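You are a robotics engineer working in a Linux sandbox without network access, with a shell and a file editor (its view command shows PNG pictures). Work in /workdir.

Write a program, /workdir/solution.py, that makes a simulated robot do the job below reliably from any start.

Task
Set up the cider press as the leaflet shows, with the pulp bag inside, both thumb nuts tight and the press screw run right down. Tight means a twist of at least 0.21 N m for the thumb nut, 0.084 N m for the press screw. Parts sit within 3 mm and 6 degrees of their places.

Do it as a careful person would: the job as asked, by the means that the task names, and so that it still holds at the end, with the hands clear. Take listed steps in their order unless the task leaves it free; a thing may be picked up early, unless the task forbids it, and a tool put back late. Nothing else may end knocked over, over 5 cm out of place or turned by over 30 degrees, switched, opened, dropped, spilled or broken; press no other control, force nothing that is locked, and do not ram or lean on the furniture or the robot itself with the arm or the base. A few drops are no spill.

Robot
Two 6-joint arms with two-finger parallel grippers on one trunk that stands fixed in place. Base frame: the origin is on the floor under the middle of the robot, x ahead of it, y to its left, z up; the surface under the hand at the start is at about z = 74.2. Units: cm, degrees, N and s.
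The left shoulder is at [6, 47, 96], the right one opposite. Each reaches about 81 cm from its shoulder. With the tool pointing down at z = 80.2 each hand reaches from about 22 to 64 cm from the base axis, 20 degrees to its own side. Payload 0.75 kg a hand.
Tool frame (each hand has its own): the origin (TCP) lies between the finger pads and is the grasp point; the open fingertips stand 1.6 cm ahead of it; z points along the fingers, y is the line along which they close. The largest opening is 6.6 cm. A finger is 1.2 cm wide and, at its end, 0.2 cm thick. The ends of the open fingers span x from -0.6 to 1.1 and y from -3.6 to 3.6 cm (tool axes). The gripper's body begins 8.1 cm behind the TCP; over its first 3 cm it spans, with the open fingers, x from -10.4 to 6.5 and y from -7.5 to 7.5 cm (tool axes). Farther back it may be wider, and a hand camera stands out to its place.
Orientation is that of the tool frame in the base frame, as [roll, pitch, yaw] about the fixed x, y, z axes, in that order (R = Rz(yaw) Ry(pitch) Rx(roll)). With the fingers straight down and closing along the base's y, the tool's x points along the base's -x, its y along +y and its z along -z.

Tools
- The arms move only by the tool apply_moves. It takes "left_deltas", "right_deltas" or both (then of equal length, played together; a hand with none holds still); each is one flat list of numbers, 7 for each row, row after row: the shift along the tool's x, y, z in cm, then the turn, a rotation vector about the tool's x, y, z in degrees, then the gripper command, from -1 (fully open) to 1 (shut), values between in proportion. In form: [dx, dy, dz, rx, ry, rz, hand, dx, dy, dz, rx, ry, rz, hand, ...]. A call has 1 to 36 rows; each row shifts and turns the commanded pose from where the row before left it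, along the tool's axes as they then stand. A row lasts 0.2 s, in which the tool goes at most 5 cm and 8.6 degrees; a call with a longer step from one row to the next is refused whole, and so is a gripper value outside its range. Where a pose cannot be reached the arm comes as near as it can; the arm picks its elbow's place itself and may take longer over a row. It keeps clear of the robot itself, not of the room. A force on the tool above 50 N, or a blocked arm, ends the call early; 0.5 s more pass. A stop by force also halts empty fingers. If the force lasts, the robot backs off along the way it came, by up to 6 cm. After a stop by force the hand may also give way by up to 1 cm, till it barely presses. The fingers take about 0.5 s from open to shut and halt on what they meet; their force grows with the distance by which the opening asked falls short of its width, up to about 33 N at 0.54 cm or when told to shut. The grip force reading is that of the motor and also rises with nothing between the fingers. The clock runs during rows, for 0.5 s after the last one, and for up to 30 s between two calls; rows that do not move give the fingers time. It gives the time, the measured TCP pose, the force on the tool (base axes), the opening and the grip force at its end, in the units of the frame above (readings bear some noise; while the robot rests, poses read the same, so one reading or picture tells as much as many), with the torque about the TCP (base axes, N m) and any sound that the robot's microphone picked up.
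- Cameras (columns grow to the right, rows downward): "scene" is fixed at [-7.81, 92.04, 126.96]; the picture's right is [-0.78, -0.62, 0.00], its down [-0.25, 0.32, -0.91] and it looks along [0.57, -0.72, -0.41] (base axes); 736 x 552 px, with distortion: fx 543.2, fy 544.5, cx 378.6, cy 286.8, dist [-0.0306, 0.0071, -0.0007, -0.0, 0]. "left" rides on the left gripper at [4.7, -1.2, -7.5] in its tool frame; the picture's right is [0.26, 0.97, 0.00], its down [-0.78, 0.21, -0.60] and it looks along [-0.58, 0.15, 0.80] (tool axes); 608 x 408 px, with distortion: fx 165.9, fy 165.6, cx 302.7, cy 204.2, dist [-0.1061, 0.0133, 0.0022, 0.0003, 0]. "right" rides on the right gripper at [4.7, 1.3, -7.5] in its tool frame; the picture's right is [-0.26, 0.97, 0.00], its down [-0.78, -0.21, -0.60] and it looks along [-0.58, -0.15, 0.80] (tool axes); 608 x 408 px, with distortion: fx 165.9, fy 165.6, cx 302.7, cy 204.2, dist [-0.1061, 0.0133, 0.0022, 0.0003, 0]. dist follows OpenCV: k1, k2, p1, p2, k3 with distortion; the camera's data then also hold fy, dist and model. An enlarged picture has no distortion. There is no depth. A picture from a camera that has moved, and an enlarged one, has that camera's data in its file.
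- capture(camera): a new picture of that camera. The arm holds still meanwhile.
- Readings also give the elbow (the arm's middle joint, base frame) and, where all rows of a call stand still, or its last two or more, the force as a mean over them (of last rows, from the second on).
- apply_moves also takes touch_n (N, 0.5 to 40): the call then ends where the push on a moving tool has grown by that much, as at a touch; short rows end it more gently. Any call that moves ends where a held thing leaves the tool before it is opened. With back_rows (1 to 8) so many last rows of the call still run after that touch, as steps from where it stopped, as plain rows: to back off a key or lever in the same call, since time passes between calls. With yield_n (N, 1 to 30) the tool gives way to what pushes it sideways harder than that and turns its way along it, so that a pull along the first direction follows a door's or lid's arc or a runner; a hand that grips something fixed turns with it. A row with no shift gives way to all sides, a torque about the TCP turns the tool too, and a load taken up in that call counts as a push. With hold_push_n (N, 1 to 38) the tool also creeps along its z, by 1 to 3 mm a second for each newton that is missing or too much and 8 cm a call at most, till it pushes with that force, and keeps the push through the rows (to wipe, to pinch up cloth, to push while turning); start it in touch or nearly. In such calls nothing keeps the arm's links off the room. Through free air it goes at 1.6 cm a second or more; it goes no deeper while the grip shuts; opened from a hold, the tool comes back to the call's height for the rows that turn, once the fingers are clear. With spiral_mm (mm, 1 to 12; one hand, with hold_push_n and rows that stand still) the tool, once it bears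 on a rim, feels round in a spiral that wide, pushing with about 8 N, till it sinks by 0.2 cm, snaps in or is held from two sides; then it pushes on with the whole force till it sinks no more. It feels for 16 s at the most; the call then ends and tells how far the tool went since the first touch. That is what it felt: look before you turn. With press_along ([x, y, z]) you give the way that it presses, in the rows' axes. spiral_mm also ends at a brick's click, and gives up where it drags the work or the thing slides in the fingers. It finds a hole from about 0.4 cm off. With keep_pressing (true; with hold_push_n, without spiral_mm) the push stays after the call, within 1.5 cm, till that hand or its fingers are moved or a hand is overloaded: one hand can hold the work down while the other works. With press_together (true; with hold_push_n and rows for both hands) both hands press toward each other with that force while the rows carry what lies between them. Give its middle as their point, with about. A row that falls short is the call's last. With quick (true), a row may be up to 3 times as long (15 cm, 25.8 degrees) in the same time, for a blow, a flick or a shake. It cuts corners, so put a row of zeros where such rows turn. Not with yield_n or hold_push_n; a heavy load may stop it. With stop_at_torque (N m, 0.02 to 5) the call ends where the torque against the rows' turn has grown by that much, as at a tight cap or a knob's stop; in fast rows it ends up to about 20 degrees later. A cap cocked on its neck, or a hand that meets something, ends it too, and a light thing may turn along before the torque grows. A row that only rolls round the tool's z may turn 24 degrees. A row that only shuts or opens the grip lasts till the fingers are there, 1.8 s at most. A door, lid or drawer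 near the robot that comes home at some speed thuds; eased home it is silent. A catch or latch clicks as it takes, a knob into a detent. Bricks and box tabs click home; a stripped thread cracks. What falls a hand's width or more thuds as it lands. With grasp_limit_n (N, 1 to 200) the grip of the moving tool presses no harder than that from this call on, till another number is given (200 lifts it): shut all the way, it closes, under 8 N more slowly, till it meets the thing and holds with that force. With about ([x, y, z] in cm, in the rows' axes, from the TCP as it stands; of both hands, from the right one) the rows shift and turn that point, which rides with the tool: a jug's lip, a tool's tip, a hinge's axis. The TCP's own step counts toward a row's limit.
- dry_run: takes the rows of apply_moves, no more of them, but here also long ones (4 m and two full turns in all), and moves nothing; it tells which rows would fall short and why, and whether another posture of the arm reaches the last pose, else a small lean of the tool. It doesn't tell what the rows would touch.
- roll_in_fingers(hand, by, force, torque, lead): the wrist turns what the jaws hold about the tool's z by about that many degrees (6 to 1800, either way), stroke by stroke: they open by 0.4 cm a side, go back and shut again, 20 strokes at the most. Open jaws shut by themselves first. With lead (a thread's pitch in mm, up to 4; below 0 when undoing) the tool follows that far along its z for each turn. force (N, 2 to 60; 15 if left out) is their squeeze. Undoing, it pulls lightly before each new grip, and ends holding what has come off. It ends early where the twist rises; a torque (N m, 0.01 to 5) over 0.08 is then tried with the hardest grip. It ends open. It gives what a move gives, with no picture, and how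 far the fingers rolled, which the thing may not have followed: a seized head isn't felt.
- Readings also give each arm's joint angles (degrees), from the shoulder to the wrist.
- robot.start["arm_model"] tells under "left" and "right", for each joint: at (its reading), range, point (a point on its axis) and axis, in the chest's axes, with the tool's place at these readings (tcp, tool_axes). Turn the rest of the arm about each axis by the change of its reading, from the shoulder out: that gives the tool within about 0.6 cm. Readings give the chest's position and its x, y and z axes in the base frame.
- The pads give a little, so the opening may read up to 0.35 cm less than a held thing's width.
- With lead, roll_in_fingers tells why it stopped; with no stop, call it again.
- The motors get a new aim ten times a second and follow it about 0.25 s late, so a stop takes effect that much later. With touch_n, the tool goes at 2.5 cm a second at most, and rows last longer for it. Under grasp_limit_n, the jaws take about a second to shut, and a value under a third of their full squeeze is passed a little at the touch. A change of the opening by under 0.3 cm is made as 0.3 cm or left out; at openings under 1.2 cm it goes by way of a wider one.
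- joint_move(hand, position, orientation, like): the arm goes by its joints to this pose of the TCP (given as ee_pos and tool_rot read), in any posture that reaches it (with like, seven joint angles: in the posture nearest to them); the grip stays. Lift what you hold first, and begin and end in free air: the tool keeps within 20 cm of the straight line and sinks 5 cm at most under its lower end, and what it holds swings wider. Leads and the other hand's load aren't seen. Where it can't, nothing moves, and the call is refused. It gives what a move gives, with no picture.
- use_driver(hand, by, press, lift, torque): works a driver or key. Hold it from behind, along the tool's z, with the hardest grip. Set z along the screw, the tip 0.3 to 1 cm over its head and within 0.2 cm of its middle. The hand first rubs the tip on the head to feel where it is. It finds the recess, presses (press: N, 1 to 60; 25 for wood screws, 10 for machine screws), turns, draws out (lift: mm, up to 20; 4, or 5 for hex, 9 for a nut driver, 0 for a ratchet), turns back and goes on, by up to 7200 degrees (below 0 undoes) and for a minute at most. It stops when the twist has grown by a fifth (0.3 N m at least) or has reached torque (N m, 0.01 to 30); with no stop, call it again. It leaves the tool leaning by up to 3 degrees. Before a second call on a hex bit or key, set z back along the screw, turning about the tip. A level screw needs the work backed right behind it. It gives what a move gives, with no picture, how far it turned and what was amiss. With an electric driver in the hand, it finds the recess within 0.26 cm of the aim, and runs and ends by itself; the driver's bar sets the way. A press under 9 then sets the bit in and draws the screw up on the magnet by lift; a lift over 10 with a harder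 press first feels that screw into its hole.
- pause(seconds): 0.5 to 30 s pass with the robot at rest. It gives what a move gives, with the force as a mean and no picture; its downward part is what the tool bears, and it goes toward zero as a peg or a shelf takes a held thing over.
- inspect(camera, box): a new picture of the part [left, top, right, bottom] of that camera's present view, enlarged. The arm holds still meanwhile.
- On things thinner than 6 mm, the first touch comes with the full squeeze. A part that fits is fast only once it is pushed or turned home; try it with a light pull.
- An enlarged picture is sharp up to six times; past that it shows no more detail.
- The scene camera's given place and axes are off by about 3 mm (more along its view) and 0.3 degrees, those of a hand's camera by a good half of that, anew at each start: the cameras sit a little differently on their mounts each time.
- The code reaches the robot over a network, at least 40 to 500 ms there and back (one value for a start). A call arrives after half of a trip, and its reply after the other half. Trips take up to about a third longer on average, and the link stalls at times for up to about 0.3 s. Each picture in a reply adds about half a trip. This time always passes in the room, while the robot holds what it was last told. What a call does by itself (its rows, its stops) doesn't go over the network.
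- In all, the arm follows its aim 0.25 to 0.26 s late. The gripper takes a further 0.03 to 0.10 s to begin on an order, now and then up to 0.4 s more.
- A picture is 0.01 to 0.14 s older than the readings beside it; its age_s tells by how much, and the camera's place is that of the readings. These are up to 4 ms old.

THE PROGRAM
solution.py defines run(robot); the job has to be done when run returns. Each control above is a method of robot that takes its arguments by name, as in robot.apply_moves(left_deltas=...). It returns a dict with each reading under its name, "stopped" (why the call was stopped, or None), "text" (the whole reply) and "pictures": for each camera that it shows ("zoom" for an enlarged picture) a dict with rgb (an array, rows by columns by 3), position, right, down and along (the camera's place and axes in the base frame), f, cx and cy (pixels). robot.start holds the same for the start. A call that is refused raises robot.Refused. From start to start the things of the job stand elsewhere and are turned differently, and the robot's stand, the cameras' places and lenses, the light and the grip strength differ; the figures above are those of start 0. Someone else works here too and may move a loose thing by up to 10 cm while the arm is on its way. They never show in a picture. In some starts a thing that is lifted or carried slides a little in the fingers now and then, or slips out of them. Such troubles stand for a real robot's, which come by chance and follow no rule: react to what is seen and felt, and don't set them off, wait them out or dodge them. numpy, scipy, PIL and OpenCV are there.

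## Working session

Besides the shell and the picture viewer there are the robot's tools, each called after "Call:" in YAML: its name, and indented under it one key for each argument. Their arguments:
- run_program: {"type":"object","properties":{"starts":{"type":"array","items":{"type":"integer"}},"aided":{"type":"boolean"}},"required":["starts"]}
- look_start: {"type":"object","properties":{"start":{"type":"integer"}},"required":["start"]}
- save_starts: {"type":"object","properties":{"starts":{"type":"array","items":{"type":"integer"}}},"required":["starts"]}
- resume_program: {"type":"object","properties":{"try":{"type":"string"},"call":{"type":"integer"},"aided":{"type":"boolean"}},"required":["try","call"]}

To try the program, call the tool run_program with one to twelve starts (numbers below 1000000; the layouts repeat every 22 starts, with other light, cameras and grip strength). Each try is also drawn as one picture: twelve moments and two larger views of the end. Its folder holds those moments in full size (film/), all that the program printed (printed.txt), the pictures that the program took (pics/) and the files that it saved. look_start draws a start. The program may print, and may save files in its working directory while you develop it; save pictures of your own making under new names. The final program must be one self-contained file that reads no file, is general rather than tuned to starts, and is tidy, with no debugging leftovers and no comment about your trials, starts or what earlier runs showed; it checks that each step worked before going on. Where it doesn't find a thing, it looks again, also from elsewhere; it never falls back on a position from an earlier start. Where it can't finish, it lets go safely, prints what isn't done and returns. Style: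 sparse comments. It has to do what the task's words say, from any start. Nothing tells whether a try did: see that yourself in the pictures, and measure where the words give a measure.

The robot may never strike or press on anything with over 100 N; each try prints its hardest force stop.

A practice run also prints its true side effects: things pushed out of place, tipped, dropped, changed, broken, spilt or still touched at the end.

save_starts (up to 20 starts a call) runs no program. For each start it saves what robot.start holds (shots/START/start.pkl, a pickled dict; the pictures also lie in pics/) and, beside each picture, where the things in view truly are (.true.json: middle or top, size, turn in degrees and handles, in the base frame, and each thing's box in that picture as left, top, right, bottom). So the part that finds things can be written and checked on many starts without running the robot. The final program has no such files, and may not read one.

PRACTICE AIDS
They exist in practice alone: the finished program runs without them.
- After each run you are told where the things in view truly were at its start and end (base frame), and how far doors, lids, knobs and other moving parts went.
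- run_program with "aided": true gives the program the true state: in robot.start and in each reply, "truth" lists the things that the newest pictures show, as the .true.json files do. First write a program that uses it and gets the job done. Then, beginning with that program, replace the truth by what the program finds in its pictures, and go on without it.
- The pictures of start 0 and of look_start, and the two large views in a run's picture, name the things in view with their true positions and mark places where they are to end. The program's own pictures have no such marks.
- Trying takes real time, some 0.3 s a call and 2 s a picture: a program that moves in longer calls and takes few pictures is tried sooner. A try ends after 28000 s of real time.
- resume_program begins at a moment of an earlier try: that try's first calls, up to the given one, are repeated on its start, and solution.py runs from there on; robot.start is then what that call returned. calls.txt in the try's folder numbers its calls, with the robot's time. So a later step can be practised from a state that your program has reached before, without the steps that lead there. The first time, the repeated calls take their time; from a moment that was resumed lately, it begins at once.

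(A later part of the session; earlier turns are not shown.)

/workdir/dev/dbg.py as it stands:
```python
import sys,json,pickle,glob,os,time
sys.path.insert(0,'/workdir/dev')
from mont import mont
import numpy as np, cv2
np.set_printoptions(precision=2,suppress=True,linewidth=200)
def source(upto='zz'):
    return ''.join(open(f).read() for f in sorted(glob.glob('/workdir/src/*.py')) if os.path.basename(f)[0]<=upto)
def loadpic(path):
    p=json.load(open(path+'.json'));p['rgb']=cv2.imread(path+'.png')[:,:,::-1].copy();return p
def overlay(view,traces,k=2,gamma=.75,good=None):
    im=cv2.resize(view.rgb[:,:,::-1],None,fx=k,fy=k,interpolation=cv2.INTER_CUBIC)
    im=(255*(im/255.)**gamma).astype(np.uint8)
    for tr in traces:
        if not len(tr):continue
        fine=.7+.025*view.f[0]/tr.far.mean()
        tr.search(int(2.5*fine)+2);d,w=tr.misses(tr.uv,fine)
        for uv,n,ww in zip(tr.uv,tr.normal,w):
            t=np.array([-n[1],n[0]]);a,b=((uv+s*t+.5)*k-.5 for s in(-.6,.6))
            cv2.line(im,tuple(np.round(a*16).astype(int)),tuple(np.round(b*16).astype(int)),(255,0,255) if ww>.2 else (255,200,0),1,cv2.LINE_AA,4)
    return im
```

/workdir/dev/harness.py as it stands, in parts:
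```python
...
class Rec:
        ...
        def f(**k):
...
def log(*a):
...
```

Call:
run_program:
  starts: [138,139,146,149,150,151,154,155,156,157,158,159]
  aided: true

```text
start 138: the program ran to its end; ended at 1839 s after 1051 calls; force stops 0; side effects: none; picture: runs/049_start138/film.png
truly, at the start (base frame, cm): press base middle [51.4, 2.2, 82.7], turned -104.0 degrees; oak stave middle [35.1, -22.6, 80.1], turned -97.0 degrees; oak stave middle [34.4, -27.8, 80.1], turned -97.0 degrees; oak stave middle [33.7, -33.0, 80.1], turned -97.0 degrees; oak stave middle [33.0, -38.1, 80.1], turned -97.0 degrees; oak stave middle [32.4, -43.3, 80.1], turned -97.0 degrees; oak stave middle [42.5, -23.6, 80.1], turned -97.0 degrees; oak stave middle [41.8, -28.8, 80.1], turned -97.0 degrees; oak stave middle [41.1, -33.9, 80.1], turned -97.0 degrees; oak stave middle [40.4, -39.1, 80.1], turned -97.0 degrees; oak stave middle [39.8, -44.3, 80.1], turned -97.0 degrees; top hoop middle [54.2, 41.3, 74.5], turned 59.0 degrees; pulp bag middle [56.0, 26.7, 79.3], turned -90.0 degrees; pressing plate middle [38.8, 37.8, 74.9], turned 94.0 degrees; crossbeam middle [28.5, 31.8, 74.5], turned -86.0 degrees; thumb nut middle [34.3, 13.6, 74.3], turned -140.0 degrees
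truly, at the end (base frame, cm): press base middle [39.9, 11.6, 82.7], turned -126.0 degrees; oak stave middle [35.4, 11.2, 81.6], turned 90.0 degrees; oak stave middle [39.1, 16.1, 81.6], turned 18.0 degrees; oak stave middle [44.7, 14.1, 81.6], turned -55.0 degrees; oak stave middle [44.7, 8.1, 81.6], turned -126.0 degrees; oak stave middle [38.9, 6.2, 81.6], turned -18.0 degrees; oak stave middle [36.4, 8.1, 81.6], turned -54.0 degrees; oak stave middle [36.4, 14.2, 81.6], turned 54.0 degrees; oak stave middle [42.2, 16.0, 81.6], turned -18.0 degrees; oak stave middle [45.7, 11.1, 81.6], turned -90.0 degrees; oak stave middle [42.1, 6.2, 81.6], turned -162.0 degrees; top hoop middle [40.6, 11.2, 86.6], turned 10.0 degrees; pulp bag middle [40.5, 11.1, 81.8], turned -114.0 degrees; pressing plate middle [40.5, 11.1, 87.0], turned 66.0 degrees; crossbeam middle [40.6, 11.2, 89.8], turned -126.0 degrees; thumb nut middle [46.9, 19.8, 91.1], turned -103.0 degrees

start 139: the program ran to its end; ended at 2123 s after 1289 calls; force stops 0; side effects: none; picture: runs/049_start139/film.png
truly, at the start (base frame, cm): press base middle [46.3, -2.0, 82.9], turned -87.0 degrees; oak stave middle [30.8, -21.7, 80.4], turned -92.0 degrees; oak stave middle [30.6, -26.9, 80.4], turned -92.0 degrees; oak stave middle [30.4, -32.2, 80.4], turned -92.0 degrees; oak stave middle [30.3, -37.4, 80.4], turned -92.0 degrees; oak stave middle [30.1, -42.6, 80.4], turned -92.0 degrees; oak stave middle [38.3, -22.0, 80.4], turned -92.0 degrees; oak stave middle [38.1, -27.2, 80.4], turned -92.0 degrees; oak stave middle [37.9, -32.4, 80.4], turned -92.0 degrees; oak stave middle [37.7, -37.6, 80.4], turned -92.0 degrees; oak stave middle [37.5, -42.9, 80.4],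 turned -92.0 degrees; top hoop middle [52.3, 40.2, 74.7], turned 111.0 degrees; pulp bag middle [62.6, 18.9, 79.6], turned -89.0 degrees; pressing plate middle [49.2, 23.7, 75.2], turned -44.0 degrees; crossbeam middle [31.6, 18.4, 74.7], turned 92.0 degrees; thumb nut middle [30.0, -3.3, 74.5], turned -147.0 degrees
truly, at the end (base frame, cm): press base middle [32.8, 11.9, 82.9], turned -109.0 degrees; oak stave middle [28.6, 10.2, 81.9], turned -74.0 degrees; oak stave middle [30.5, 15.8, 81.9], turned 35.0 degrees; oak stave middle [36.5, 15.7, 81.9], turned -37.0 degrees; oak stave middle [38.3, 10.0, 81.9], turned -109.0 degrees; oak stave middle [33.3, 6.6, 81.9], turned 179.0 degrees; oak stave middle [30.4, 7.6, 81.9], turned -37.0 degrees; oak stave middle [28.6, 13.3, 81.9], turned 71.0 degrees; oak stave middle [33.5, 16.8, 81.9], turned -1.0 degrees; oak stave middle [38.3, 13.2, 81.9], turned -73.0 degrees; oak stave middle [36.4, 7.5, 81.9], turned -145.0 degrees; top hoop middle [33.5, 11.6, 86.9], turned 61.0 degrees; pulp bag middle [33.5, 11.5, 82.0], turned -126.0 degrees; pressing plate middle [33.4, 11.7, 87.3], turned -92.0 degrees; crossbeam middle [33.5, 11.7, 90.0], turned 71.0 degrees; thumb nut middle [30.0, 1.5, 91.3], turned -164.0 degrees
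the nut slipped from the left hand.
the nut does not go in.

start 146: the program ran to its end; ended at 2742 s after 1420 calls; force stops 0; side effects: none; picture: runs/049_start146/film.png
truly, at the start (base frame, cm): press base middle [57.2, -8.7, 83.2], turned -87.0 degrees; oak stave middle [31.0, -29.1, 80.7], turned -70.0 degrees; oak stave middle [32.8, -34.1, 80.7], turned -70.0 degrees; oak stave middle [34.6, -39.0, 80.7], turned -70.0 degrees; oak stave middle [36.5, -43.9, 80.7], turned -70.0 degrees; oak stave middle [38.3, -48.9, 80.7], turned -70.0 degrees; oak stave middle [38.0, -26.5, 80.7], turned -70.0 degrees; oak stave middle [39.8, -31.4, 80.7], turned -70.0 degrees; oak stave middle [41.7, -36.4, 80.7], turned -70.0 degrees; oak stave middle [43.5, -41.3, 80.7], turned -70.0 degrees; oak stave middle [45.4, -46.3, 80.7], turned -70.0 degrees; top hoop middle [49.5, 34.6, 75.0], turned 18.0 degrees; pulp bag middle [53.5, 14.6, 79.9], turned -54.0 degrees; pressing plate middle [37.9, 3.4, 75.4], turned -170.0 degrees; crossbeam middle [32.5, 29.5, 75.0], turned 122.0 degrees; thumb nut middle [41.1, -12.2, 74.8], turned -72.0 degrees
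truly, at the end (base frame, cm): press base middle [45.3, 17.0, 83.2], turned -124.0 degrees; oak stave middle [40.8, 16.4, 82.2], turned 93.0 degrees; oak stave middle [44.2, 21.5, 82.2], turned 21.0 degrees; oak stave middle [50.0, 19.8, 82.2], turned -52.0 degrees; oak stave middle [50.2, 13.7, 82.2], turned -124.0 degrees; oak stave middle [44.5, 11.6, 82.2], turned -16.0 degrees; oak stave middle [41.9, 13.5, 82.2], turned -52.0 degrees; oak stave middle [41.7, 19.5, 82.2], turned 56.0 degrees; oak stave middle [47.3, 21.6, 82.2], turned -16.0 degrees; oak stave middle [51.1, 16.7, 82.2], turned -88.0 degrees; oak stave middle [47.7, 11.7, 82.2], turned -160.0 degrees; top hoop middle [46.0, 16.6, 87.2], turned 79.0 degrees; pulp bag middle [46.1, 16.5, 82.3], turned -54.0 degrees; pressing plate middle [45.9, 16.6, 87.7], turned -149.0 degrees; crossbeam middle [46.0, 16.6, 90.4], turned 56.0 degrees; thumb nut middle [52.0, 25.5, 91.7], turned 104.0 degrees
the hoop is not in its seat.
the hoop is not in its seat.

start 149: the program ran to its end; ended at 1738 s after 1004 calls; force stops 0; side effects: none; picture: runs/049_start149/film.png
truly, at the start (base frame, cm): press base middle [65.0, 10.1, 83.5], turned 79.0 degrees; oak stave middle [34.0, -3.0, 80.9], turned -103.0 degrees; oak stave middle [32.7, -8.3, 80.9], turned -103.0 degrees; oak stave middle [31.5, -13.5, 80.9], turned -103.0 degrees; oak stave middle [30.3, -18.8, 80.9], turned -103.0 degrees; oak stave middle [29.0, -24.1, 80.9], turned -103.0 degrees; oak stave middle [41.5, -4.8, 80.9], turned -103.0 degrees; oak stave middle [40.3, -10.0, 80.9], turned -103.0 degrees; oak stave middle [39.0, -15.3, 80.9], turned -103.0 degrees; oak stave middle [37.8, -20.6, 80.9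], turned -103.0 degrees; oak stave middle [36.6, -25.9, 80.9], turned -103.0 degrees; top hoop middle [57.7, 58.5, 75.0], turned 24.0 degrees; pulp bag middle [66.7, 35.6, 80.1], turned 9.0 degrees; pressing plate middle [51.9, 33.5, 75.5], turned -5.0 degrees; crossbeam middle [39.5, 50.4, 75.0], turned 90.0 degrees; thumb nut middle [39.0, 20.1, 74.8], turned 89.0 degrees
truly, at the end (base frame, cm): press base middle [44.7, 14.7, 83.5], turned 58.0 degrees; oak stave middle [38.8, 14.7, 82.4], turned 94.0 degrees; oak stave middle [42.0, 20.1, 82.4], turned 22.0 degrees; oak stave middle [48.1, 18.6, 82.4], turned -51.0 degrees; oak stave middle [48.5, 12.3, 82.4], turned -122.0 degrees; oak stave middle [42.8, 9.9, 82.4], turned 166.0 degrees; oak stave middle [40.0, 11.7, 82.4], turned -49.0 degrees; oak stave middle [39.5, 17.9, 82.4], turned 58.0 degrees; oak stave middle [45.3, 20.3, 82.4], turned -14.0 degrees; oak stave middle [49.3, 15.5, 82.4], turned -87.0 degrees; oak stave middle [46.0, 10.2, 82.4], turned -158.0 degrees; top hoop middle [43.9, 15.2, 87.6], turned -39.0 degrees; pulp bag middle [43.9, 15.0, 82.6], turned -15.0 degrees; pressing plate middle [44.0, 15.1, 88.0], turned 14.0 degrees; crossbeam middle [44.1, 15.1, 90.9], turned -122.0 degrees; thumb nut middle [38.2, 5.7, 92.2], turned 161.0 degrees

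start 150: the program ran to its end; ended at 1754 s after 1014 calls; force stops 0; side effects: none; picture: runs/049_start150/film.png
truly, at the start (base frame, cm): press base middle [57.8, -0.2, 84.7], turned -95.0 degrees; oak stave middle [41.3, -17.3, 82.0], turned -112.0 degrees; oak stave middle [39.2, -22.5, 82.0], turned -112.0 degrees; oak stave middle [37.1, -27.7, 82.0], turned -112.0 degrees; oak stave middle [34.9, -32.9, 82.0], turned -112.0 degrees; oak stave middle [32.8, -38.1, 82.0], turned -112.0 degrees; oak stave middle [48.8, -20.3, 82.0], turned -112.0 degrees; oak stave middle [46.6, -25.5, 82.0], turned -112.0 degrees; oak stave middle [44.5, -30.7, 82.0], turned -112.0 degrees; oak stave middle [42.4, -35.9, 82.0], turned -112.0 degrees; oak stave middle [40.2, -41.1, 82.0], turned -112.0 degrees; top hoop middle [63.1, 43.0, 75.9], turned 99.0 degrees; pulp bag middle [69.3, 25.0, 81.1], turned 63.0 degrees; pressing plate middle [51.5, 25.7, 76.4], turned -95.0 degrees; crossbeam middle [39.0, 28.3, 75.9], turned -100.0 degrees; thumb nut middle [41.3, 6.9, 75.7], turned -53.0 degrees
truly, at the end (base frame, cm): press base middle [45.0, 18.1, 84.7], turned -112.0 degrees; oak stave middle [40.4, 16.4, 83.6], turned -76.0 degrees; oak stave middle [43.0, 22.5, 83.6], turned 31.0 degrees; oak stave middle [49.3, 22.0, 83.6], turned -40.0 degrees; oak stave middle [50.9, 15.7, 83.6], turned -112.0 degrees; oak stave middle [45.4, 12.2, 83.6], turned -4.0 degrees; oak stave middle [42.2, 13.6, 83.6], turned -40.0 degrees; oak stave middle [40.6, 19.9, 83.6], turned 68.0 degrees; oak stave middle [46.2, 23.3, 83.6], turned -4.0 degrees; oak stave middle [51.2, 19.1, 83.6], turned -76.0 degrees; oak stave middle [48.7, 13.1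, 83.6], turned -148.0 degrees; top hoop middle [45.8, 17.8, 89.0], turned 27.0 degrees; pulp bag middle [46.0, 17.7, 83.7], turned 36.0 degrees; pressing plate middle [45.7, 17.8, 89.4], turned -107.0 degrees; crossbeam middle [45.8, 17.8, 92.4], turned -112.0 degrees; thumb nut middle [41.4, 7.1, 93.7], turned -37.0 degrees
the nut slipped from the left hand.

start 151: the program ran to its end; ended at 2110 s after 1120 calls; force stops 0; side effects: none; picture: runs/049_start151/film.png
truly, at the start (base frame, cm): press base middle [45.6, 6.5, 83.3], turned -90.0 degrees; oak stave middle [35.3, -18.5, 80.7], turned -91.0 degrees; oak stave middle [35.2, -23.8, 80.7], turned -91.0 degrees; oak stave middle [35.0, -29.1, 80.7], turned -91.0 degrees; oak stave middle [34.9, -34.5, 80.7], turned -91.0 degrees; oak stave middle [34.8, -39.8, 80.7], turned -91.0 degrees; oak stave middle [42.9, -18.7, 80.7], turned -91.0 degrees; oak stave middle [42.8, -24.0, 80.7], turned -91.0 degrees; oak stave middle [42.7, -29.3, 80.7], turned -91.0 degrees; oak stave middle [42.5, -34.7, 80.7], turned -91.0 degrees; oak stave middle [42.4, -40.0, 80.7], turned -91.0 degrees; top hoop middle [46.0, 52.5, 75.0], turned -17.0 degrees; pulp bag middle [58.9, 27.3, 79.9], turned -49.0 degrees; pressing plate middle [44.4, 34.0, 75.4], turned -147.0 degrees; crossbeam middle [27.9, 52.2, 75.0], turned -88.0 degrees; thumb nut middle [30.6, 24.3, 74.7], turned 150.0 degrees
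truly, at the end (base frame, cm): press base middle [36.0, 13.7, 83.3], turned -89.0 degrees; oak stave middle [32.6, 10.6, 82.2], turned -53.0 degrees; oak stave middle [32.4, 16.8, 82.3], turned 55.0 degrees; oak stave middle [38.3, 18.7, 82.2], turned -18.0 degrees; oak stave middle [38.4, 8.8, 82.2], turned -161.0 degrees; oak stave middle [35.2, 8.7, 82.2], turned 163.0 degrees; oak stave middle [31.6, 13.7, 82.2], turned 91.0 degrees; oak stave middle [35.1, 18.7, 82.2], turned 18.0 degrees; oak stave middle [40.9, 16.8, 82.3], turned -54.0 degrees; oak stave middle [40.9, 10.7, 82.3], turned -125.0 degrees; top hoop middle [36.4, 13.8, 87.4], turned -85.0 degrees; pulp bag middle [36.8, 13.9, 82.4], turned -76.0 degrees; pressing plate middle [36.7, 13.8, 87.8], turned 177.0 degrees; crossbeam middle [36.9, 13.8, 90.6], turned -89.0 degrees; thumb nut middle [36.6, 24.7, 91.9], turned -76.0 degrees; thumb nut middle [36.9, 2.8, 91.9], turned 88.0 degrees
the nut is not where it was.
the left hand met something.

start 154: the program ran to its end; ended at 1688 s after 1006 calls; force stops 0; side effects: none; picture: runs/049_start154/film.png
truly, at the start (base frame, cm): press base middle [60.3, 6.2, 83.4], turned -91.0 degrees; oak stave middle [37.2, -3.8, 80.8], turned -89.0 degrees; oak stave middle [37.3, -9.1, 80.8], turned -89.0 degrees; oak stave middle [37.4, -14.3, 80.8], turned -89.0 degrees; oak stave middle [37.5, -19.6, 80.8], turned -89.0 degrees; oak stave middle [37.7, -24.9, 80.8], turned -89.0 degrees; oak stave middle [44.7, -3.6, 80.8], turned -89.0 degrees; oak stave middle [44.8, -8.9, 80.8], turned -89.0 degrees; oak stave middle [44.9, -14.2, 80.8], turned -89.0 degrees; oak stave middle [45.1, -19.4, 80.8], turned -89.0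 degrees; oak stave middle [45.2, -24.7, 80.8], turned -89.0 degrees; top hoop middle [60.4, 52.0, 75.1], turned 32.0 degrees; pulp bag middle [66.6, 29.7, 80.0], turned -49.0 degrees; pressing plate middle [50.4, 32.7, 75.6], turned 7.0 degrees; crossbeam middle [41.3, 33.7, 75.1], turned -88.0 degrees; thumb nut middle [42.4, 10.5, 74.9], turned 137.0 degrees
truly, at the end (base frame, cm): press base middle [45.8, 19.5, 83.4], turned -102.0 degrees; oak stave middle [41.8, 17.2, 82.3], turned -66.0 degrees; oak stave middle [43.1, 23.2, 82.3], turned 42.0 degrees; oak stave middle [49.2, 23.9, 82.3], turned -30.0 degrees; oak stave middle [51.7, 18.3, 82.3], turned -102.0 degrees; oak stave middle [47.2, 14.2, 82.3], turned -174.0 degrees; oak stave middle [44.0, 14.8, 82.3], turned -30.0 degrees; oak stave middle [41.5, 20.4, 82.3], turned 78.0 degrees; oak stave middle [46.0, 24.4, 82.3], turned 6.0 degrees; oak stave middle [51.3, 21.5, 82.3], turned -66.0 degrees; oak stave middle [50.1, 15.5, 82.3], turned -138.0 degrees; top hoop middle [46.6, 19.4, 87.4], turned -5.0 degrees; pulp bag middle [46.6, 19.2, 82.5], turned -93.0 degrees; pressing plate middle [46.7, 19.3, 87.8], turned -9.0 degrees; crossbeam middle [46.6, 19.3, 90.6], turned 78.0 degrees; thumb nut middle [44.4, 8.8, 91.8], turned -168.0 degrees
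the nut is not where it was.

start 155: the program ran to its end; ended at 1856 s after 1114 calls; force stops 0; side effects: none; picture: runs/049_start155/film.png
truly, at the start (base frame, cm): press base middle [52.5, 7.9, 82.4], turned -89.0 degrees; oak stave middle [33.3, -12.5, 79.9], turned -98.0 degrees; oak stave middle [32.6, -17.7, 79.9], turned -98.0 degrees; oak stave middle [31.9, -22.8, 79.9], turned -98.0 degrees; oak stave middle [31.2, -28.0, 79.9], turned -98.0 degrees; oak stave middle [30.5, -33.1, 79.9], turned -98.0 degrees; oak stave middle [40.7, -13.5, 79.9], turned -98.0 degrees; oak stave middle [40.0, -18.7, 79.9], turned -98.0 degrees; oak stave middle [39.3, -23.8, 79.9], turned -98.0 degrees; oak stave middle [38.6, -29.0, 79.9], turned -98.0 degrees; oak stave middle [37.9, -34.1, 79.9], turned -98.0 degrees; top hoop middle [53.6, 55.7, 74.3], turned 44.0 degrees; pulp bag middle [58.7, 27.2, 79.1], turned -85.0 degrees; pressing plate middle [47.2, 32.5, 74.7], turned 85.0 degrees; crossbeam middle [33.4, 32.3, 74.3], turned 102.0 degrees; thumb nut middle [32.3, 14.9, 74.1], turned -19.0 degrees
truly, at the end (base frame, cm): press base middle [40.1, 14.3, 82.4], turned -107.0 degrees; oak stave middle [36.0, 12.4, 81.4], turned 109.0 degrees; oak stave middle [37.7, 18.1, 81.4], turned 37.0 degrees; oak stave middle [43.7, 18.2, 81.4], turned -35.0 degrees; oak stave middle [45.6, 12.6, 81.4], turned -107.0 degrees; oak stave middle [40.9, 8.9, 81.4], turned -179.0 degrees; oak stave middle [37.9, 9.9, 81.4], turned -35.0 degrees; oak stave middle [35.9, 15.5, 81.4], turned 73.0 degrees; oak stave middle [40.7, 19.1, 81.4], turned 1.0 degrees; oak stave middle [45.6, 15.7, 81.4], turned -69.0 degrees; oak stave middle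 [43.8, 10.0, 81.4], turned -143.0 degrees; top hoop middle [40.8, 14.0, 86.4], turned -7.0 degrees; pulp bag middle [40.8, 14.0, 81.5], turned -110.0 degrees; pressing plate middle [40.9, 14.0, 86.8], turned 96.0 degrees; crossbeam middle [40.8, 14.0, 89.5], turned 73.0 degrees; thumb nut middle [43.8, 24.3, 90.8], turned -29.0 degrees

start 156: the program ran to its end; ended at 2204 s after 1115 calls; force stops 0; side effects: none; picture: runs/049_start156/film.png
truly, at the start (base frame, cm): press base middle [51.8, 10.3, 83.3], turned -10.0 degrees; oak stave middle [24.3, -15.6, 80.7], turned -78.0 degrees; oak stave middle [25.4, -20.9, 80.7], turned -78.0 degrees; oak stave middle [26.5, -26.1, 80.7], turned -78.0 degrees; oak stave middle [27.6, -31.3, 80.7], turned -78.0 degrees; oak stave middle [28.7, -36.6, 80.7], turned -78.0 degrees; oak stave middle [31.8, -14.1, 80.7], turned -78.0 degrees; oak stave middle [32.9, -19.3, 80.7], turned -78.0 degrees; oak stave middle [34.0, -24.5, 80.7], turned -78.0 degrees; oak stave middle [35.1, -29.8, 80.7], turned -78.0 degrees; oak stave middle [36.2, -35.0, 80.7], turned -78.0 degrees; top hoop middle [26.8, 56.7, 74.9], turned 154.0 degrees; pulp bag middle [38.7, 36.7, 79.9], turned 176.0 degrees; pressing plate middle [46.5, 57.5, 75.3], turned 9.0 degrees; crossbeam middle [22.9, 23.2, 74.9], turned -76.0 degrees; thumb nut middle [31.3, -1.0, 74.7], turned 18.0 degrees
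truly, at the end (base frame, cm): press base middle [41.9, 17.7, 83.3], turned 17.0 degrees; oak stave middle [37.5, 21.6, 82.2], turned 52.0 degrees; oak stave middle [43.4, 23.3, 82.2], turned -19.0 degrees; oak stave middle [46.9, 18.3, 82.2], turned -91.0 degrees; oak stave middle [43.2, 13.4, 82.2], turned 17.0 degrees; oak stave middle [37.3, 15.4, 82.2], turned -55.0 degrees; oak stave middle [36.4, 18.5, 82.2], turned 89.0 degrees; oak stave middle [40.3, 23.4, 82.2], turned 16.0 degrees; oak stave middle [46.0, 21.4, 82.2], turned -55.0 degrees; oak stave middle [45.9, 15.2, 82.2], turned -127.0 degrees; oak stave middle [40.0, 13.5, 82.2], turned -19.0 degrees; top hoop middle [41.6, 18.3, 87.3], turned 31.0 degrees; pulp bag middle [41.7, 18.4, 82.4], turned 154.0 degrees; pressing plate middle [41.7, 18.4, 87.7], turned -54.0 degrees; crossbeam middle [41.6, 18.4, 90.6], turned -163.0 degrees; thumb nut middle [31.1, 15.2, 91.9], turned 53.0 degrees

start 157: the program ran to its end; ended at 1849 s after 1088 calls; force stops 0; side effects: none; picture: runs/049_start157/film.png
truly, at the start (base frame, cm): press base middle [54.2, -3.7, 84.6], turned -90.0 degrees; oak stave middle [30.3, -25.0, 81.9], turned -91.0 degrees; oak stave middle [30.2, -30.6, 81.9], turned -91.0 degrees; oak stave middle [30.0, -36.1, 81.9], turned -91.0 degrees; oak stave middle [29.9, -41.7, 81.9], turned -91.0 degrees; oak stave middle [29.7, -47.3, 81.9], turned -91.0 degrees; oak stave middle [38.3, -25.2, 81.9], turned -91.0 degrees; oak stave middle [38.1, -30.8, 81.9], turned -91.0 degrees; oak stave middle [38.0, -36.3, 81.9], turned -91.0 degrees; oak stave middle [37.9, -41.9, 81.9], turned -91.0 degrees; oak stave middle [37.7, -47.5, 81.9], turned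 -91.0 degrees; top hoop middle [50.4, 35.6, 75.9], turned 144.0 degrees; pulp bag middle [58.9, 18.1, 81.0], turned -170.0 degrees; pressing plate middle [44.5, 19.7, 76.3], turned 173.0 degrees; crossbeam middle [33.9, 24.2, 75.9], turned -86.0 degrees; thumb nut middle [36.7, 4.1, 75.6], turned -29.0 degrees
truly, at the end (base frame, cm): press base middle [34.7, 9.5, 84.6], turned -124.0 degrees; oak stave middle [29.9, 8.9, 83.5], turned -88.0 degrees; oak stave middle [33.5, 14.3, 83.5], turned 22.0 degrees; oak stave middle [39.6, 12.5, 83.5], turned -52.0 degrees; oak stave middle [39.9, 6.0, 83.5], turned -124.0 degrees; oak stave middle [33.8, 3.9, 83.5], turned -17.0 degrees; oak stave middle [31.1, 5.7, 83.5], turned -52.0 degrees; oak stave middle [30.8, 12.2, 83.5], turned 55.0 degrees; oak stave middle [40.9, 9.3, 83.5], turned -88.0 degrees; oak stave middle [37.2, 4.0, 83.5], turned -160.0 degrees; top hoop middle [35.4, 9.1, 88.8], turned 100.0 degrees; pulp bag middle [35.2, 9.3, 83.6], turned 168.0 degrees; pressing plate middle [35.4, 9.1, 89.3], turned 152.0 degrees; crossbeam middle [35.5, 9.1, 92.2], turned -124.0 degrees; thumb nut middle [28.9, -0.4, 93.5], turned 122.0 degrees; thumb nut middle [41.8, 18.6, 93.5], turned -133.0 degrees
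the nut is not where it was.
the right hand does not get down to the screw.

start 158: the program ran to its end; ended at 1973 s after 1084 calls; force stops 0; side effects: none; picture: runs/049_start158/film.png
truly, at the start (base frame, cm): press base middle [46.7, -2.8, 84.7], turned -91.0 degrees; oak stave middle [26.7, -26.7, 82.0], turned -85.0 degrees; oak stave middle [27.2, -32.4, 82.0], turned -85.0 degrees; oak stave middle [27.7, -38.1, 82.0], turned -85.0 degrees; oak stave middle [28.2, -43.8, 82.0], turned -85.0 degrees; oak stave middle [28.6, -49.5, 82.0], turned -85.0 degrees; oak stave middle [34.9, -26.0, 82.0], turned -85.0 degrees; oak stave middle [35.3, -31.7, 82.0], turned -85.0 degrees; oak stave middle [35.8, -37.4, 82.0], turned -85.0 degrees; oak stave middle [36.3, -43.1, 82.0], turned -85.0 degrees; oak stave middle [36.8, -48.8, 82.0], turned -85.0 degrees; top hoop middle [46.6, 34.9, 75.8], turned 5.0 degrees; pulp bag middle [59.6, 17.7, 81.1], turned -82.0 degrees; pressing plate middle [45.3, 19.5, 76.3], turned -93.0 degrees; crossbeam middle [33.2, 30.6, 75.8], turned 85.0 degrees; thumb nut middle [31.0, 4.8, 75.5], turned -114.0 degrees
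truly, at the end (base frame, cm): press base middle [36.7, 13.2, 84.7], turned -114.0 degrees; oak stave middle [32.0, 11.7, 83.6], turned 101.0 degrees; oak stave middle [34.7, 17.8, 83.6], turned 30.0 degrees; oak stave middle [41.3, 17.0, 83.6], turned -42.0 degrees; oak stave middle [42.6, 10.5, 83.6], turned -114.0 degrees; oak stave middle [36.8, 7.3, 83.6], turned -6.0 degrees; oak stave middle [33.7, 8.7, 83.6], turned -42.0 degrees; oak stave middle [32.3, 15.2, 83.6], turned 66.0 degrees; oak stave middle [38.1, 18.5, 83.6], turned -6.0 degrees; oak stave middle [42.9, 14.0, 83.6], turned -78.0 degrees; oak stave middle [40.3, 8.0, 83.6], turned 30.0 degrees; top hoop middle [37.5, 12.8, 89.1], turned -30.0 degrees; pulp bag middle [37.2, 13.1, 83.8], turned -97.0 degrees; pressing plate middle [37.5, 12.8, 89.5], turned -105.0 degrees; crossbeam middle [37.6, 12.9, 92.6], turned -114.0 degrees; thumb nut middle [32.6, 2.1, 93.9], turned -128.0 degrees

start 159: the program ran to its end; ended at 1796 s after 1053 calls; force stops 0; side effects: none; picture: runs/049_start159/film.png
truly, at the start (base frame, cm): press base middle [42.0, 2.3, 83.1], turned -95.0 degrees; oak stave middle [26.6, -23.2, 80.4], turned -77.0 degrees; oak stave middle [27.9, -28.6, 80.4], turned -77.0 degrees; oak stave middle [29.1, -34.0, 80.4], turned -77.0 degrees; oak stave middle [30.4, -39.4, 80.4], turned -77.0 degrees; oak stave middle [31.6, -44.7, 80.4], turned -77.0 degrees; oak stave middle [34.3, -21.4, 80.4], turned -77.0 degrees; oak stave middle [35.6, -26.8, 80.4], turned -77.0 degrees; oak stave middle [36.8, -32.2, 80.4], turned -77.0 degrees; oak stave middle [38.1, -37.6, 80.4], turned -77.0 degrees; oak stave middle [39.3, -43.0, 80.4], turned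 -77.0 degrees; top hoop middle [44.8, 45.0, 74.4], turned -153.0 degrees; pulp bag middle [54.1, 25.0, 79.6], turned -54.0 degrees; pressing plate middle [39.8, 23.9, 74.9], turned -113.0 degrees; crossbeam middle [28.0, 36.8, 74.4], turned 92.0 degrees; thumb nut middle [27.8, 9.9, 74.2], turned -16.0 degrees
truly, at the end (base frame, cm): press base middle [35.4, 11.3, 83.1], turned -106.0 degrees; oak stave middle [31.1, 9.3, 82.0], turned -70.0 degrees; oak stave middle [32.9, 15.4, 82.0], turned 38.0 degrees; oak stave middle [39.2, 15.6, 82.0], turned -34.0 degrees; oak stave middle [41.4, 9.5, 82.0], turned -106.0 degrees; oak stave middle [36.3, 5.7, 82.0], turned -178.0 degrees; oak stave middle [33.1, 6.6, 82.0], turned 146.0 degrees; oak stave middle [30.9, 12.6, 82.0], turned 74.0 degrees; oak stave middle [36.0, 16.5, 82.0], turned 2.0 degrees; oak stave middle [41.3, 12.9, 82.0], turned -70.0 degrees; oak stave middle [39.5, 6.8, 82.0], turned -141.0 degrees; top hoop middle [36.1, 11.1, 87.3], turned 160.0 degrees; pulp bag middle [36.3, 10.9, 82.1], turned -80.0 degrees; pressing plate middle [36.2, 11.1, 87.7], turned -95.0 degrees; crossbeam middle [36.2, 11.0, 90.6], turned -106.0 degrees; thumb nut middle [33.0, 0.2, 91.9], turned 34.0 degrees
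the base is not where it was.
```

```bash
cd /workdir; bash dev/sum.sh 049 2>&1 | cut -c1-260; cat dev/sum.sh
```

```text
049_start138 end True cpu 155 leant 0 tight 0.09 0.05 0.14  hoop 4 plate 1 tows 1 probes -0.05 0.25 0.33 0.45 0.03 0.28 0.34 0.36 0.07 0.06 0.28 0.37 
049_start139 end True cpu 158 leant 0 tight 0.14 -0.08 0.09  hoop 8 plate 1 tows 1 probes 0.32 0.28 0.39 0.34 0.33 0.35 0.35 0.39 0.10 0.16 0.22 0.31 
049_start146 end True cpu 155 leant 0 tight -0.00 -0.07 0.08  hoop 22 plate 1 tows 1 probes 0.31 0.31 0.35 0.39 0.33 0.29 0.33 0.34 0.14 0.12 0.24 0.24 
049_start149 end True cpu 130 leant 0 tight 0.07 0.04 0.08  hoop 3 plate 1 tows 2 probes 0.01 0.23 0.40 0.36 0.31 0.26 0.35 0.35 0.05 0.07 0.28 0.43 
049_start150 end True cpu 153 leant 0 tight 0.04 0.06 0.10  hoop 3 plate 1 tows 1 probes 0.22 0.25 0.36 0.37 0.27 0.26 0.41 0.40 0.16 0.13 0.23 0.26 
049_start151 end True cpu 156 leant 6 tight 0.14 0.06 0.10  hoop 6 plate 1 tows 1 probes 0.32 0.29 0.40 0.37 0.38 0.33 0.38 0.39 0.02 0.09 0.21 0.28 
049_start154 end True cpu 139 leant 0 tight 0.07 -0.09 0.11  hoop 3 plate 1 tows 1 probes 0.13 0.33 0.34 0.34 0.10 0.30 0.34 0.34 0.12 0.12 0.20 0.29 
049_start155 end True cpu 139 leant 0 tight 0.04 -0.06 0.04  hoop 5 plate 1 tows 1 probes 0.28 0.17 0.38 0.42 0.33 0.32 0.35 0.34 0.12 0.15 0.18 0.23 
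049_start156 end True cpu 167 leant 0 tight 0.06 0.11 0.16  hoop 9 plate 1 tows 1 probes 0.30 0.29 0.33 0.33 0.29 0.30 0.36 0.39 0.06 0.12 0.21 0.26 
049_start157 end True cpu 136 leant 0 tight 0.08 -0.08 0.08  hoop 5 plate 1 tows 1 probes 0.24 0.26 0.35 0.42 -0.07 0.20 0.36 0.42 0.13 0.15 0.22 0.38 
049_start158 end True cpu 127 leant 0 tight -0.01 0.11 0.06  hoop 4 plate 1 tows 1 probes 0.17 0.21 0.37 0.40 -0.11 0.19 0.38 0.35 0.10 0.07 0.24 0.26 
049_start159 end True cpu 150 leant 0 tight 0.10 -0.03 0.17  hoop 4 plate 1 tows 1 probes 0.36 0.32 0.40 0.36 0.31 0.31 0.35 0.37 0.10 0.09 0.18 0.28 
for d in /workdir/runs/$1_*; do echo "$(basename $d) $(grep STAGE $d/log.txt | tail -1 | cut -d' ' -f4-) leant $(grep -c leant $d/replies.txt) tight $(grep 'tight at' $d/log.txt | awk '{printf "%.2f ", $5}') hoop $(grep -c 'check_seat hoop' $d/log.txt) plate $(grep -c 'check_seat plate' $d/log.txt) tows $(grep -c ' tow (' $d/log.txt) probes $(grep -B6 'tight at' $d/log.txt | grep probe | awk '{printf "%.2f ", $6}')"; done
```

```bash
cd /workdir; cat > dev/hoop.sh <<'E'
grep -B1 "check_seat hoop\|MISHAP\|STAGE \(hoop\|bag\|plate\)" runs/$1/log.txt | grep "check_seat hoop\|MISHAP\|STAGE\| ob .* hoop" | sed -E 's/([0-9]\.[0-9]{2})[0-9]+/\1/g' | sed -E 's/ob [0-9]+ l f[0-9]+ hoop [0-9.]+ \[[^]]*\]//; s/base [0-9.]+ \[[^]]*\]//' | cut -c1-110 | awk '/TE/{printf "%s ",$0;next}{print}' | sed -E 's/#[0-9]+ t[0-9]+ check_seat hoop 1//'
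E
bash dev/hoop.sh 049_start151; bash dev/hoop.sh 049_start146; grep -n "def te\|def TE" -A22 dev/harness.py | head -50
```

```text
#577 t1055    TE[ 0.06  0.22 -0.43] tilt 3/2  TE[-0.03  0.4  -0.07] tilt 0/0  0.94 0.71 [0.48 0.61 2.39]
#586 t1070    TE[ 0.07  0.29 -0.15] tilt 1/0  TE[-0.02  0.4  -0.07] tilt 0/0  0.98 0.75 [0.22 0.01 0.46]
#598 t1092    TE[ 0.04  0.35 -0.18] tilt 1/0  TE[-0.01  0.42 -0.07] tilt 0/0  0.98 0.75 [0.18 0.03 0.39]
#611 t1117    TE[ 0.09  0.34 -0.18] tilt 1/1  TE[-0.01  0.44 -0.09] tilt 0/0  0.99 0.74 [0.18 0.02 0.63]
#611 t1117 STAGE hoop True cpu 97
#639 t1183    TE[ 0.1   0.31 -0.19] tilt 1/1  TE[ 0.    0.4  -0.08] tilt 0/0  0.99 0.73 [0.19 0.03 0.57]
#639 t1183 STAGE bag True cpu 102
#666 t1229    TE[ 0.09  0.32 -0.34] tilt 1/1  TE[-0.01  0.38 -0.08] tilt 0/0  0.97 0.67 [0.1  0.08 1.41]
#666 t1229 STAGE plate True cpu 105
#695 t1281 MISHAP Trouble('the nut is not where it was') run_down:2541>fetch:2157>pick:1775>sight:1747 
#974 t1836 MISHAP Trouble('the left hand met something') run_down:2541>fetch:2154>shift_part:2087>set_down:192
#690 t1322    TE[ 0.    0.14 -0.21] tilt 3/1  TE[-0.12  0.29  0.12] tilt 0/0  0.94 0.92 [0.52 0.51 1.53]
#699 t1338    TE[-0.02  0.25  0.04] tilt 0/1  TE[-0.11  0.29  0.12] tilt 0/0  0.99 0.91 [0.32 0.05 0.78]
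#711 t1362    TE[-0.    0.3   0.03] tilt 1/2  TE[-0.05  0.31  0.13] tilt 0/0  0.99 0.93 [0.24 0.04 1.76]
#726 t1390    TE[-0.04  0.27  0.06] tilt 1/1  TE[-0.05  0.27  0.12] tilt 0/0  0.98 0.92 [0.31 0.07 0.95]
#741 t1419    TE[-0.03  0.23  0.02] tilt 1/1  TE[-0.03  0.3   0.12] tilt 0/0  0.98 0.93 [0.27 0.03 1.05]
#756 t1447    TE[-0.    0.26  0.03] tilt 1/0  TE[-0.04  0.28  0.12] tilt 0/0  0.98 0.92 [0.27 0.04 0.38]
#770 t1475    TE[-0.03  0.2   0.02] tilt 1/1  TE[-0.04  0.27  0.11] tilt 0/0  0.98 0.93 [0.3  0.04 0.59]
#782 t1499 MISHAP Trouble('the hoop is not in its seat') fit_hoop:2455>mount:2431>settle:2418 
#787 t1509    TE[0.01 0.24 0.  ] tilt 1/1  TE[-0.07  0.33  0.11] tilt 0/0  0.98 0.92 [0.27 0.03 1.3 ]
#803 t1539    TE[0.01 0.24 0.01] tilt 1/1  TE[-0.05  0.31  0.1 ] tilt 0/0  0.98 0.93 [0.29 0.04 0.52]
#819 t1567    TE[-0.04  0.28  0.02] tilt 1/0  TE[-0.05  0.29  0.1 ] tilt 0/0  0.98 0.92 [0.25 0.04 0.44]
#832 t1594    TE[-0.05  0.24  0.01] tilt 1/1  TE[-0.06  0.3   0.1 ] tilt 0/0  1.0 0.92 [0.28 0.04 1.04]
#848 t1622    TE[-0.03  0.19  0.01] tilt 1/1  TE[-0.06  0.27  0.09] tilt 0/0  0.98 0.91 [0.23 0.05 1.3 ]
#860 t1646    TE[-0.05  0.24 -0.  ] tilt 1/0  TE[-0.08  0.29  0.09] tilt 0/0  0.99 0.93 [0.26 0.04 0.41]
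#879 t1681    TE[ 0.    0.25 -0.  ] tilt 1/0  TE[-0.07  0.31  0.1 ] tilt 0/0  0.98 0.93 [0.27 0.03 0.35]
#892 t1706 MISHAP Trouble('the hoop is not in its seat') fit_hoop:2455>mount:2431>settle:2418 
#897 t1716    TE[-0.03  0.25  0.  ] tilt 1/1  TE[-0.07  0.35  0.1 ] tilt 0/0  0.98 0.91 [0.26 0.03 0.53]
#912 t1743    TE[-0.03  0.2  -0.01] tilt 1/1  TE[-0.09  0.32  0.1 ] tilt 0/0  0.99 0.93 [0.24 0.03 0.58]
#930 t1777    TE[ 0.03  0.27 -0.01] tilt 1/1  TE[-0.07  0.31  0.1 ] tilt 0/0  0.99 0.93 [0.26 0.02 0.64]
#947 t1807    TE[ 0.01  0.25 -0.02] tilt 1/1  TE[-0.07  0.31  0.1 ] tilt 0/0  0.99 0.92 [0.24 0.02 0.74]
#959 t1831    TE[-0.06  0.2  -0.03] tilt 1/1  TE[-0.07  0.32  0.08] tilt 0/0  0.98 0.91 [0.23 0.02 1.19]
#974 t1860    TE[-0.01  0.2   0.06] tilt 0/1  TE[-0.08  0.3   0.08] tilt 0/0  0.98 0.92 [0.17 0.01 0.64]
#974 t1860 STAGE hoop True cpu 122
#1005 t1932    TE[-0.03  0.22  0.02] tilt 0/1  TE[-0.09  0.33  0.08] tilt 0/0  0.98 0.92 [0.16 0.03 0.55]
#1005 t1932 STAGE bag True cpu 127
#1037 t1988    TE[-0.05  0.28 -0.  ] tilt 0/1  TE[-0.08  0.34  0.06] tilt 0/0  0.99 0.94 [0.12 0.03 0.56]
#1037 t1988 STAGE plate True cpu 130
83:def terr(p):
84-    P = np.concatenate([at(s.T, s.points) for s in p.solids]); c = p.point(*(P.min(0) + P.max(0)) / 2); ts = tru(p.name)
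85-    if not ts: return ''
86-    t = min(ts, key=lambda t: norm(t[0] - c)); m = t[0]
87-    if p.name == 'base': m = m + 0.79 * p.belief.scale * bearing(t[1] + 90)
88-    return ' TE%s tilt %s/%.0f' % (c - m, t[2], angle(p.pose()[:3, 2], UP)) if norm(m - c) < 12 else ''
89-def tru(name):
90-    return [(np.array(t['centre']), t['yaw'], t['tilt']) for t in Rec.truth or [] if name in t['name']]
91-NAMES = ['cal', 'kit', 'tow'] + ['s%d' % k for k in range(10)] + ['hoop', 'bag', 'plate', 'beam', 'nut0', 'nut1', 'screw', 'end']
92-SKIP, LAST, DROPS = (), 'end', {}
93-def _identify(s, arm, part, sights, middle, hints=(), _g=Bench.identify):
94-    if SAVE: dump((s, arm, part, sights, middle, hints, Rec.truth), 'id_%04d_%s.pkl' % (Rec.n, part.name))
95-    r = _g(s, arm, part, sights, middle, hints); log('found', part.name, part.known and terr(part)); return r
96-Bench.identify = _identify
97-def _survey(s, _g=Bench.survey):
98-    r = _g(s)
99-    if SAVE: dump((s, r, Rec.truth), 'sv_%04d.pkl' % Rec.n)
100-    return r
101-Bench.survey = _survey
102-def _trial(s, arm, part, T, sights, _t=Bench.trial):
103-    _depth[0] += 1
104-    try: r = _t(s, arm, part, T, sights)
105-    finally: _depth[0] -= 1
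```

```bash
cd /workdir; sed -n 40,82p dev/harness.py; sed -n 106,190p dev/harness.py
```

```text
def log(*a):
    global _logf
    if _logf is None: _logf = open('log.txt', 'w') if os.getcwd().startswith('/workdir/runs') else sys.stdout
    if a[0] == 'tight way': a = (*a, why2(sys._getframe(1).f_locals))
    if a[0] == 'MISHAP':
        import traceback
        a = ('MISHAP', repr(a[1]), '>'.join('%s:%d' % (x.name, x.lineno) for x in traceback.extract_tb(a[1].__traceback__)[1:]), why(a[1]))
        if SAVE: dump(sys._getframe(1).f_locals['self'], 'mh_%04d.pkl' % Rec.n)
    print('#%d t%.0f' % (Rec.n, Rec.t), *a, file=_logf, flush=True)
_obs = Belief.observe; _depth = [0]; SAVE = os.getcwd().startswith('/workdir/runs'); _k = [0]
def _observe(s, arm, view, parts, *a, **k):
    if _depth[0] or not parts: return _obs(s, arm, view, parts, *a, **k)
    _k[0] += 1; tag = 'ob/%04d_%03d' % (Rec.n, _k[0])
    if SAVE: os.makedirs('ob', exist_ok=True); dump((s, arm, view, parts, a, k), tag + '.pkl')
    pre = {p: inv(arm.pose()) @ p.pose() for p in parts}; R = arm.pose()[:3, :3]
    _depth[0] += 1
    try: r = _obs(s, arm, view, parts, *a, **k)
    finally: _depth[0] -= 1
    def d(p):
        g = gap(pre[p], inv(arm.pose()) @ p.pose()); return np.r_[R @ g[:3], R @ g[3:]]
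    log('  ob', _k[0], arm.side[0], 'f%d' % view.f[0], *['%s %.2f %s%s' % (p.name, r[p], d(p), terr(p)) for p in parts])
    if SAVE:
        im = dbg.overlay(view, s.trace(arm, view, parts).values(), 1.5)
        cv2.putText(im, ' '.join('%s %.2f' % (p.name, r[p]) for p in parts), (4, 18), 0, .6, (0, 0, 255), 2); cv2.imwrite(tag + '.jpg', im)
    return r
Belief.observe = _observe
_fol = Arm.follow; MOVES = []
def _follow(s, path, free=True, **o):
    q0, c0, w0 = s.q.copy(), s.command.copy(), s.way.copy()
    plan = DROPS.get(Rec.stage)
    if plan and s.load() and s.grip == 1 and free and norm(gap(s.pose(), s.pose(path[-1]))[:3]) > 2.9:
        plan[0] -= 1
        if plan[0] <= 0:
            _fol(s, path[:max(1, int(len(path) * (1 + plan.pop(0))))]); part = s.load()[0]
            log('INJECT', part.name, part.body().mean(0) - s.belief.table * UP)
            s.fingers(min(s.held + 2, 6.6)); s.fingers(0); return 'still held'
    r = _fol(s, path, free, **o)
    e = gap(s.pose(path[-1]), s.pose())
    log('mv', s.side[0], len(path), s.pose()[:3, 3], 'err', e[:3], 'dq', path[-1] - q0, 'qerr', s.q - path[-1], 'F', s.force.round(0), r or '')
    if SAVE:
        with open('moves.pkl', 'ab') as f: pickle.dump(dict(side=s.side, q0=q0, c0=c0, w0=w0, path=np.array(path), q=s.q, way=s.way, play=s.play, free=free, F=s.force), f)
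    return r
Arm.follow = _follow
    log('     trial', terr(part)); return r
Bench.trial = _trial
Arm.ahead = 1.05; Job.heave = 0; Job.hooped = False; Job.basket = []
def _slide(s, arm, part, marks, _t=Hands.follow_slide):
    views = []; pic = arm.picture
    def picture(*a):
        views.append(pic(*a)); del arm.picture
        if SAVE: dump((s, arm, part, marks, views[0]), 'fs_%04d.pkl' % Rec.n)
        return views[0]
    _depth[0] += 1; arm.picture = picture
    try: r = _t(s, arm, part, marks)
    finally: _depth[0] -= 1
    log('     follow_slide', r, terr(part))
    if SAVE: cv2.imwrite('ob/%04d_slide.jpg' % Rec.n, dbg.overlay(views[0], s.belief.trace(arm, views[0], [part, *marks]).values(), 1.5))
    return r
Hands.follow_slide = _slide
def run(robot):
    fresh = robot.start['time'] < 0.01; robot = Rec(robot); first = 0
    if fresh: J = Job(robot)
    else:
        f, *rest = next(l for l in open('/workdir/dev/resume.txt') if 'start%s/' % os.getcwd().split('start')[-1].split('_')[0] in l).split(); J = load(f, robot); J.__class__ = Job
        _, n, stage = os.path.basename(f)[:-4].split('_'); Rec.n = int(n)
        first = NAMES.index(rest[0]) if rest else NAMES.index(stage) + 1
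        if 'PATCH' in globals(): PATCH(J)
    for name, step in list(zip(NAMES, J.steps()))[first:NAMES.index(LAST) + 1]:
        if name in SKIP: continue
        Rec.stage = name
        ok = J.persist(*step[1:], **({'tries': TRIES} if 'TRIES' in globals() else {}))
        log('STAGE', name, ok, 'cpu %.0f' % time.process_time()); dump(J, 'cp_%04d_%s.pkl' % (Rec.n, name if ok else 'fail'))
        if not ok:
            print('FAILED', name)
            if not DROPS or name in NAMES[:3] or not J.persist(J.free_hands, tries=1): break
def why(e):
    tb = e.__traceback__
    while tb.tb_next: tb = tb.tb_next
    L = tb.tb_frame.f_locals
    return why2(L) if tb.tb_frame.f_code.co_name == 'travel' else ''
def why2(L):
    J, arm = L['self'], L['arm']
    def who(T):
        P = at(T, arm.shape()); c = min([(t.distance(P), getattr(t, 'name', 'arm')) for t in J.belief.parts + [J.other(arm)] if getattr(t, 'known', 1) and getattr(t, 'parent', 0) is not arm], key=lambda c: c[0])
        return '%s %s %.1f/%.1f room %.0f' % (T[:3, 3].round(0), c[1], c[0], J.clearance(arm, T), arm.spare(T))
    s = 'best %.1f\n start %s %s\n end %s %s' % (L['best'][0], who(L['ends'][0][0]), arm.q.round(0), who(L['T']), arm.joints_for(L['T']).round(0))
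    if L['best'][1]: s += '\n mid ' + who(min(map(arm.pose, L['best'][1]), key=lambda T: J.clearance(arm, T))) + ' minroom %.0f' % min(map(arm.room, L['best'][1]))
    return s.replace('\n', ';')
Job.settled = set()
```

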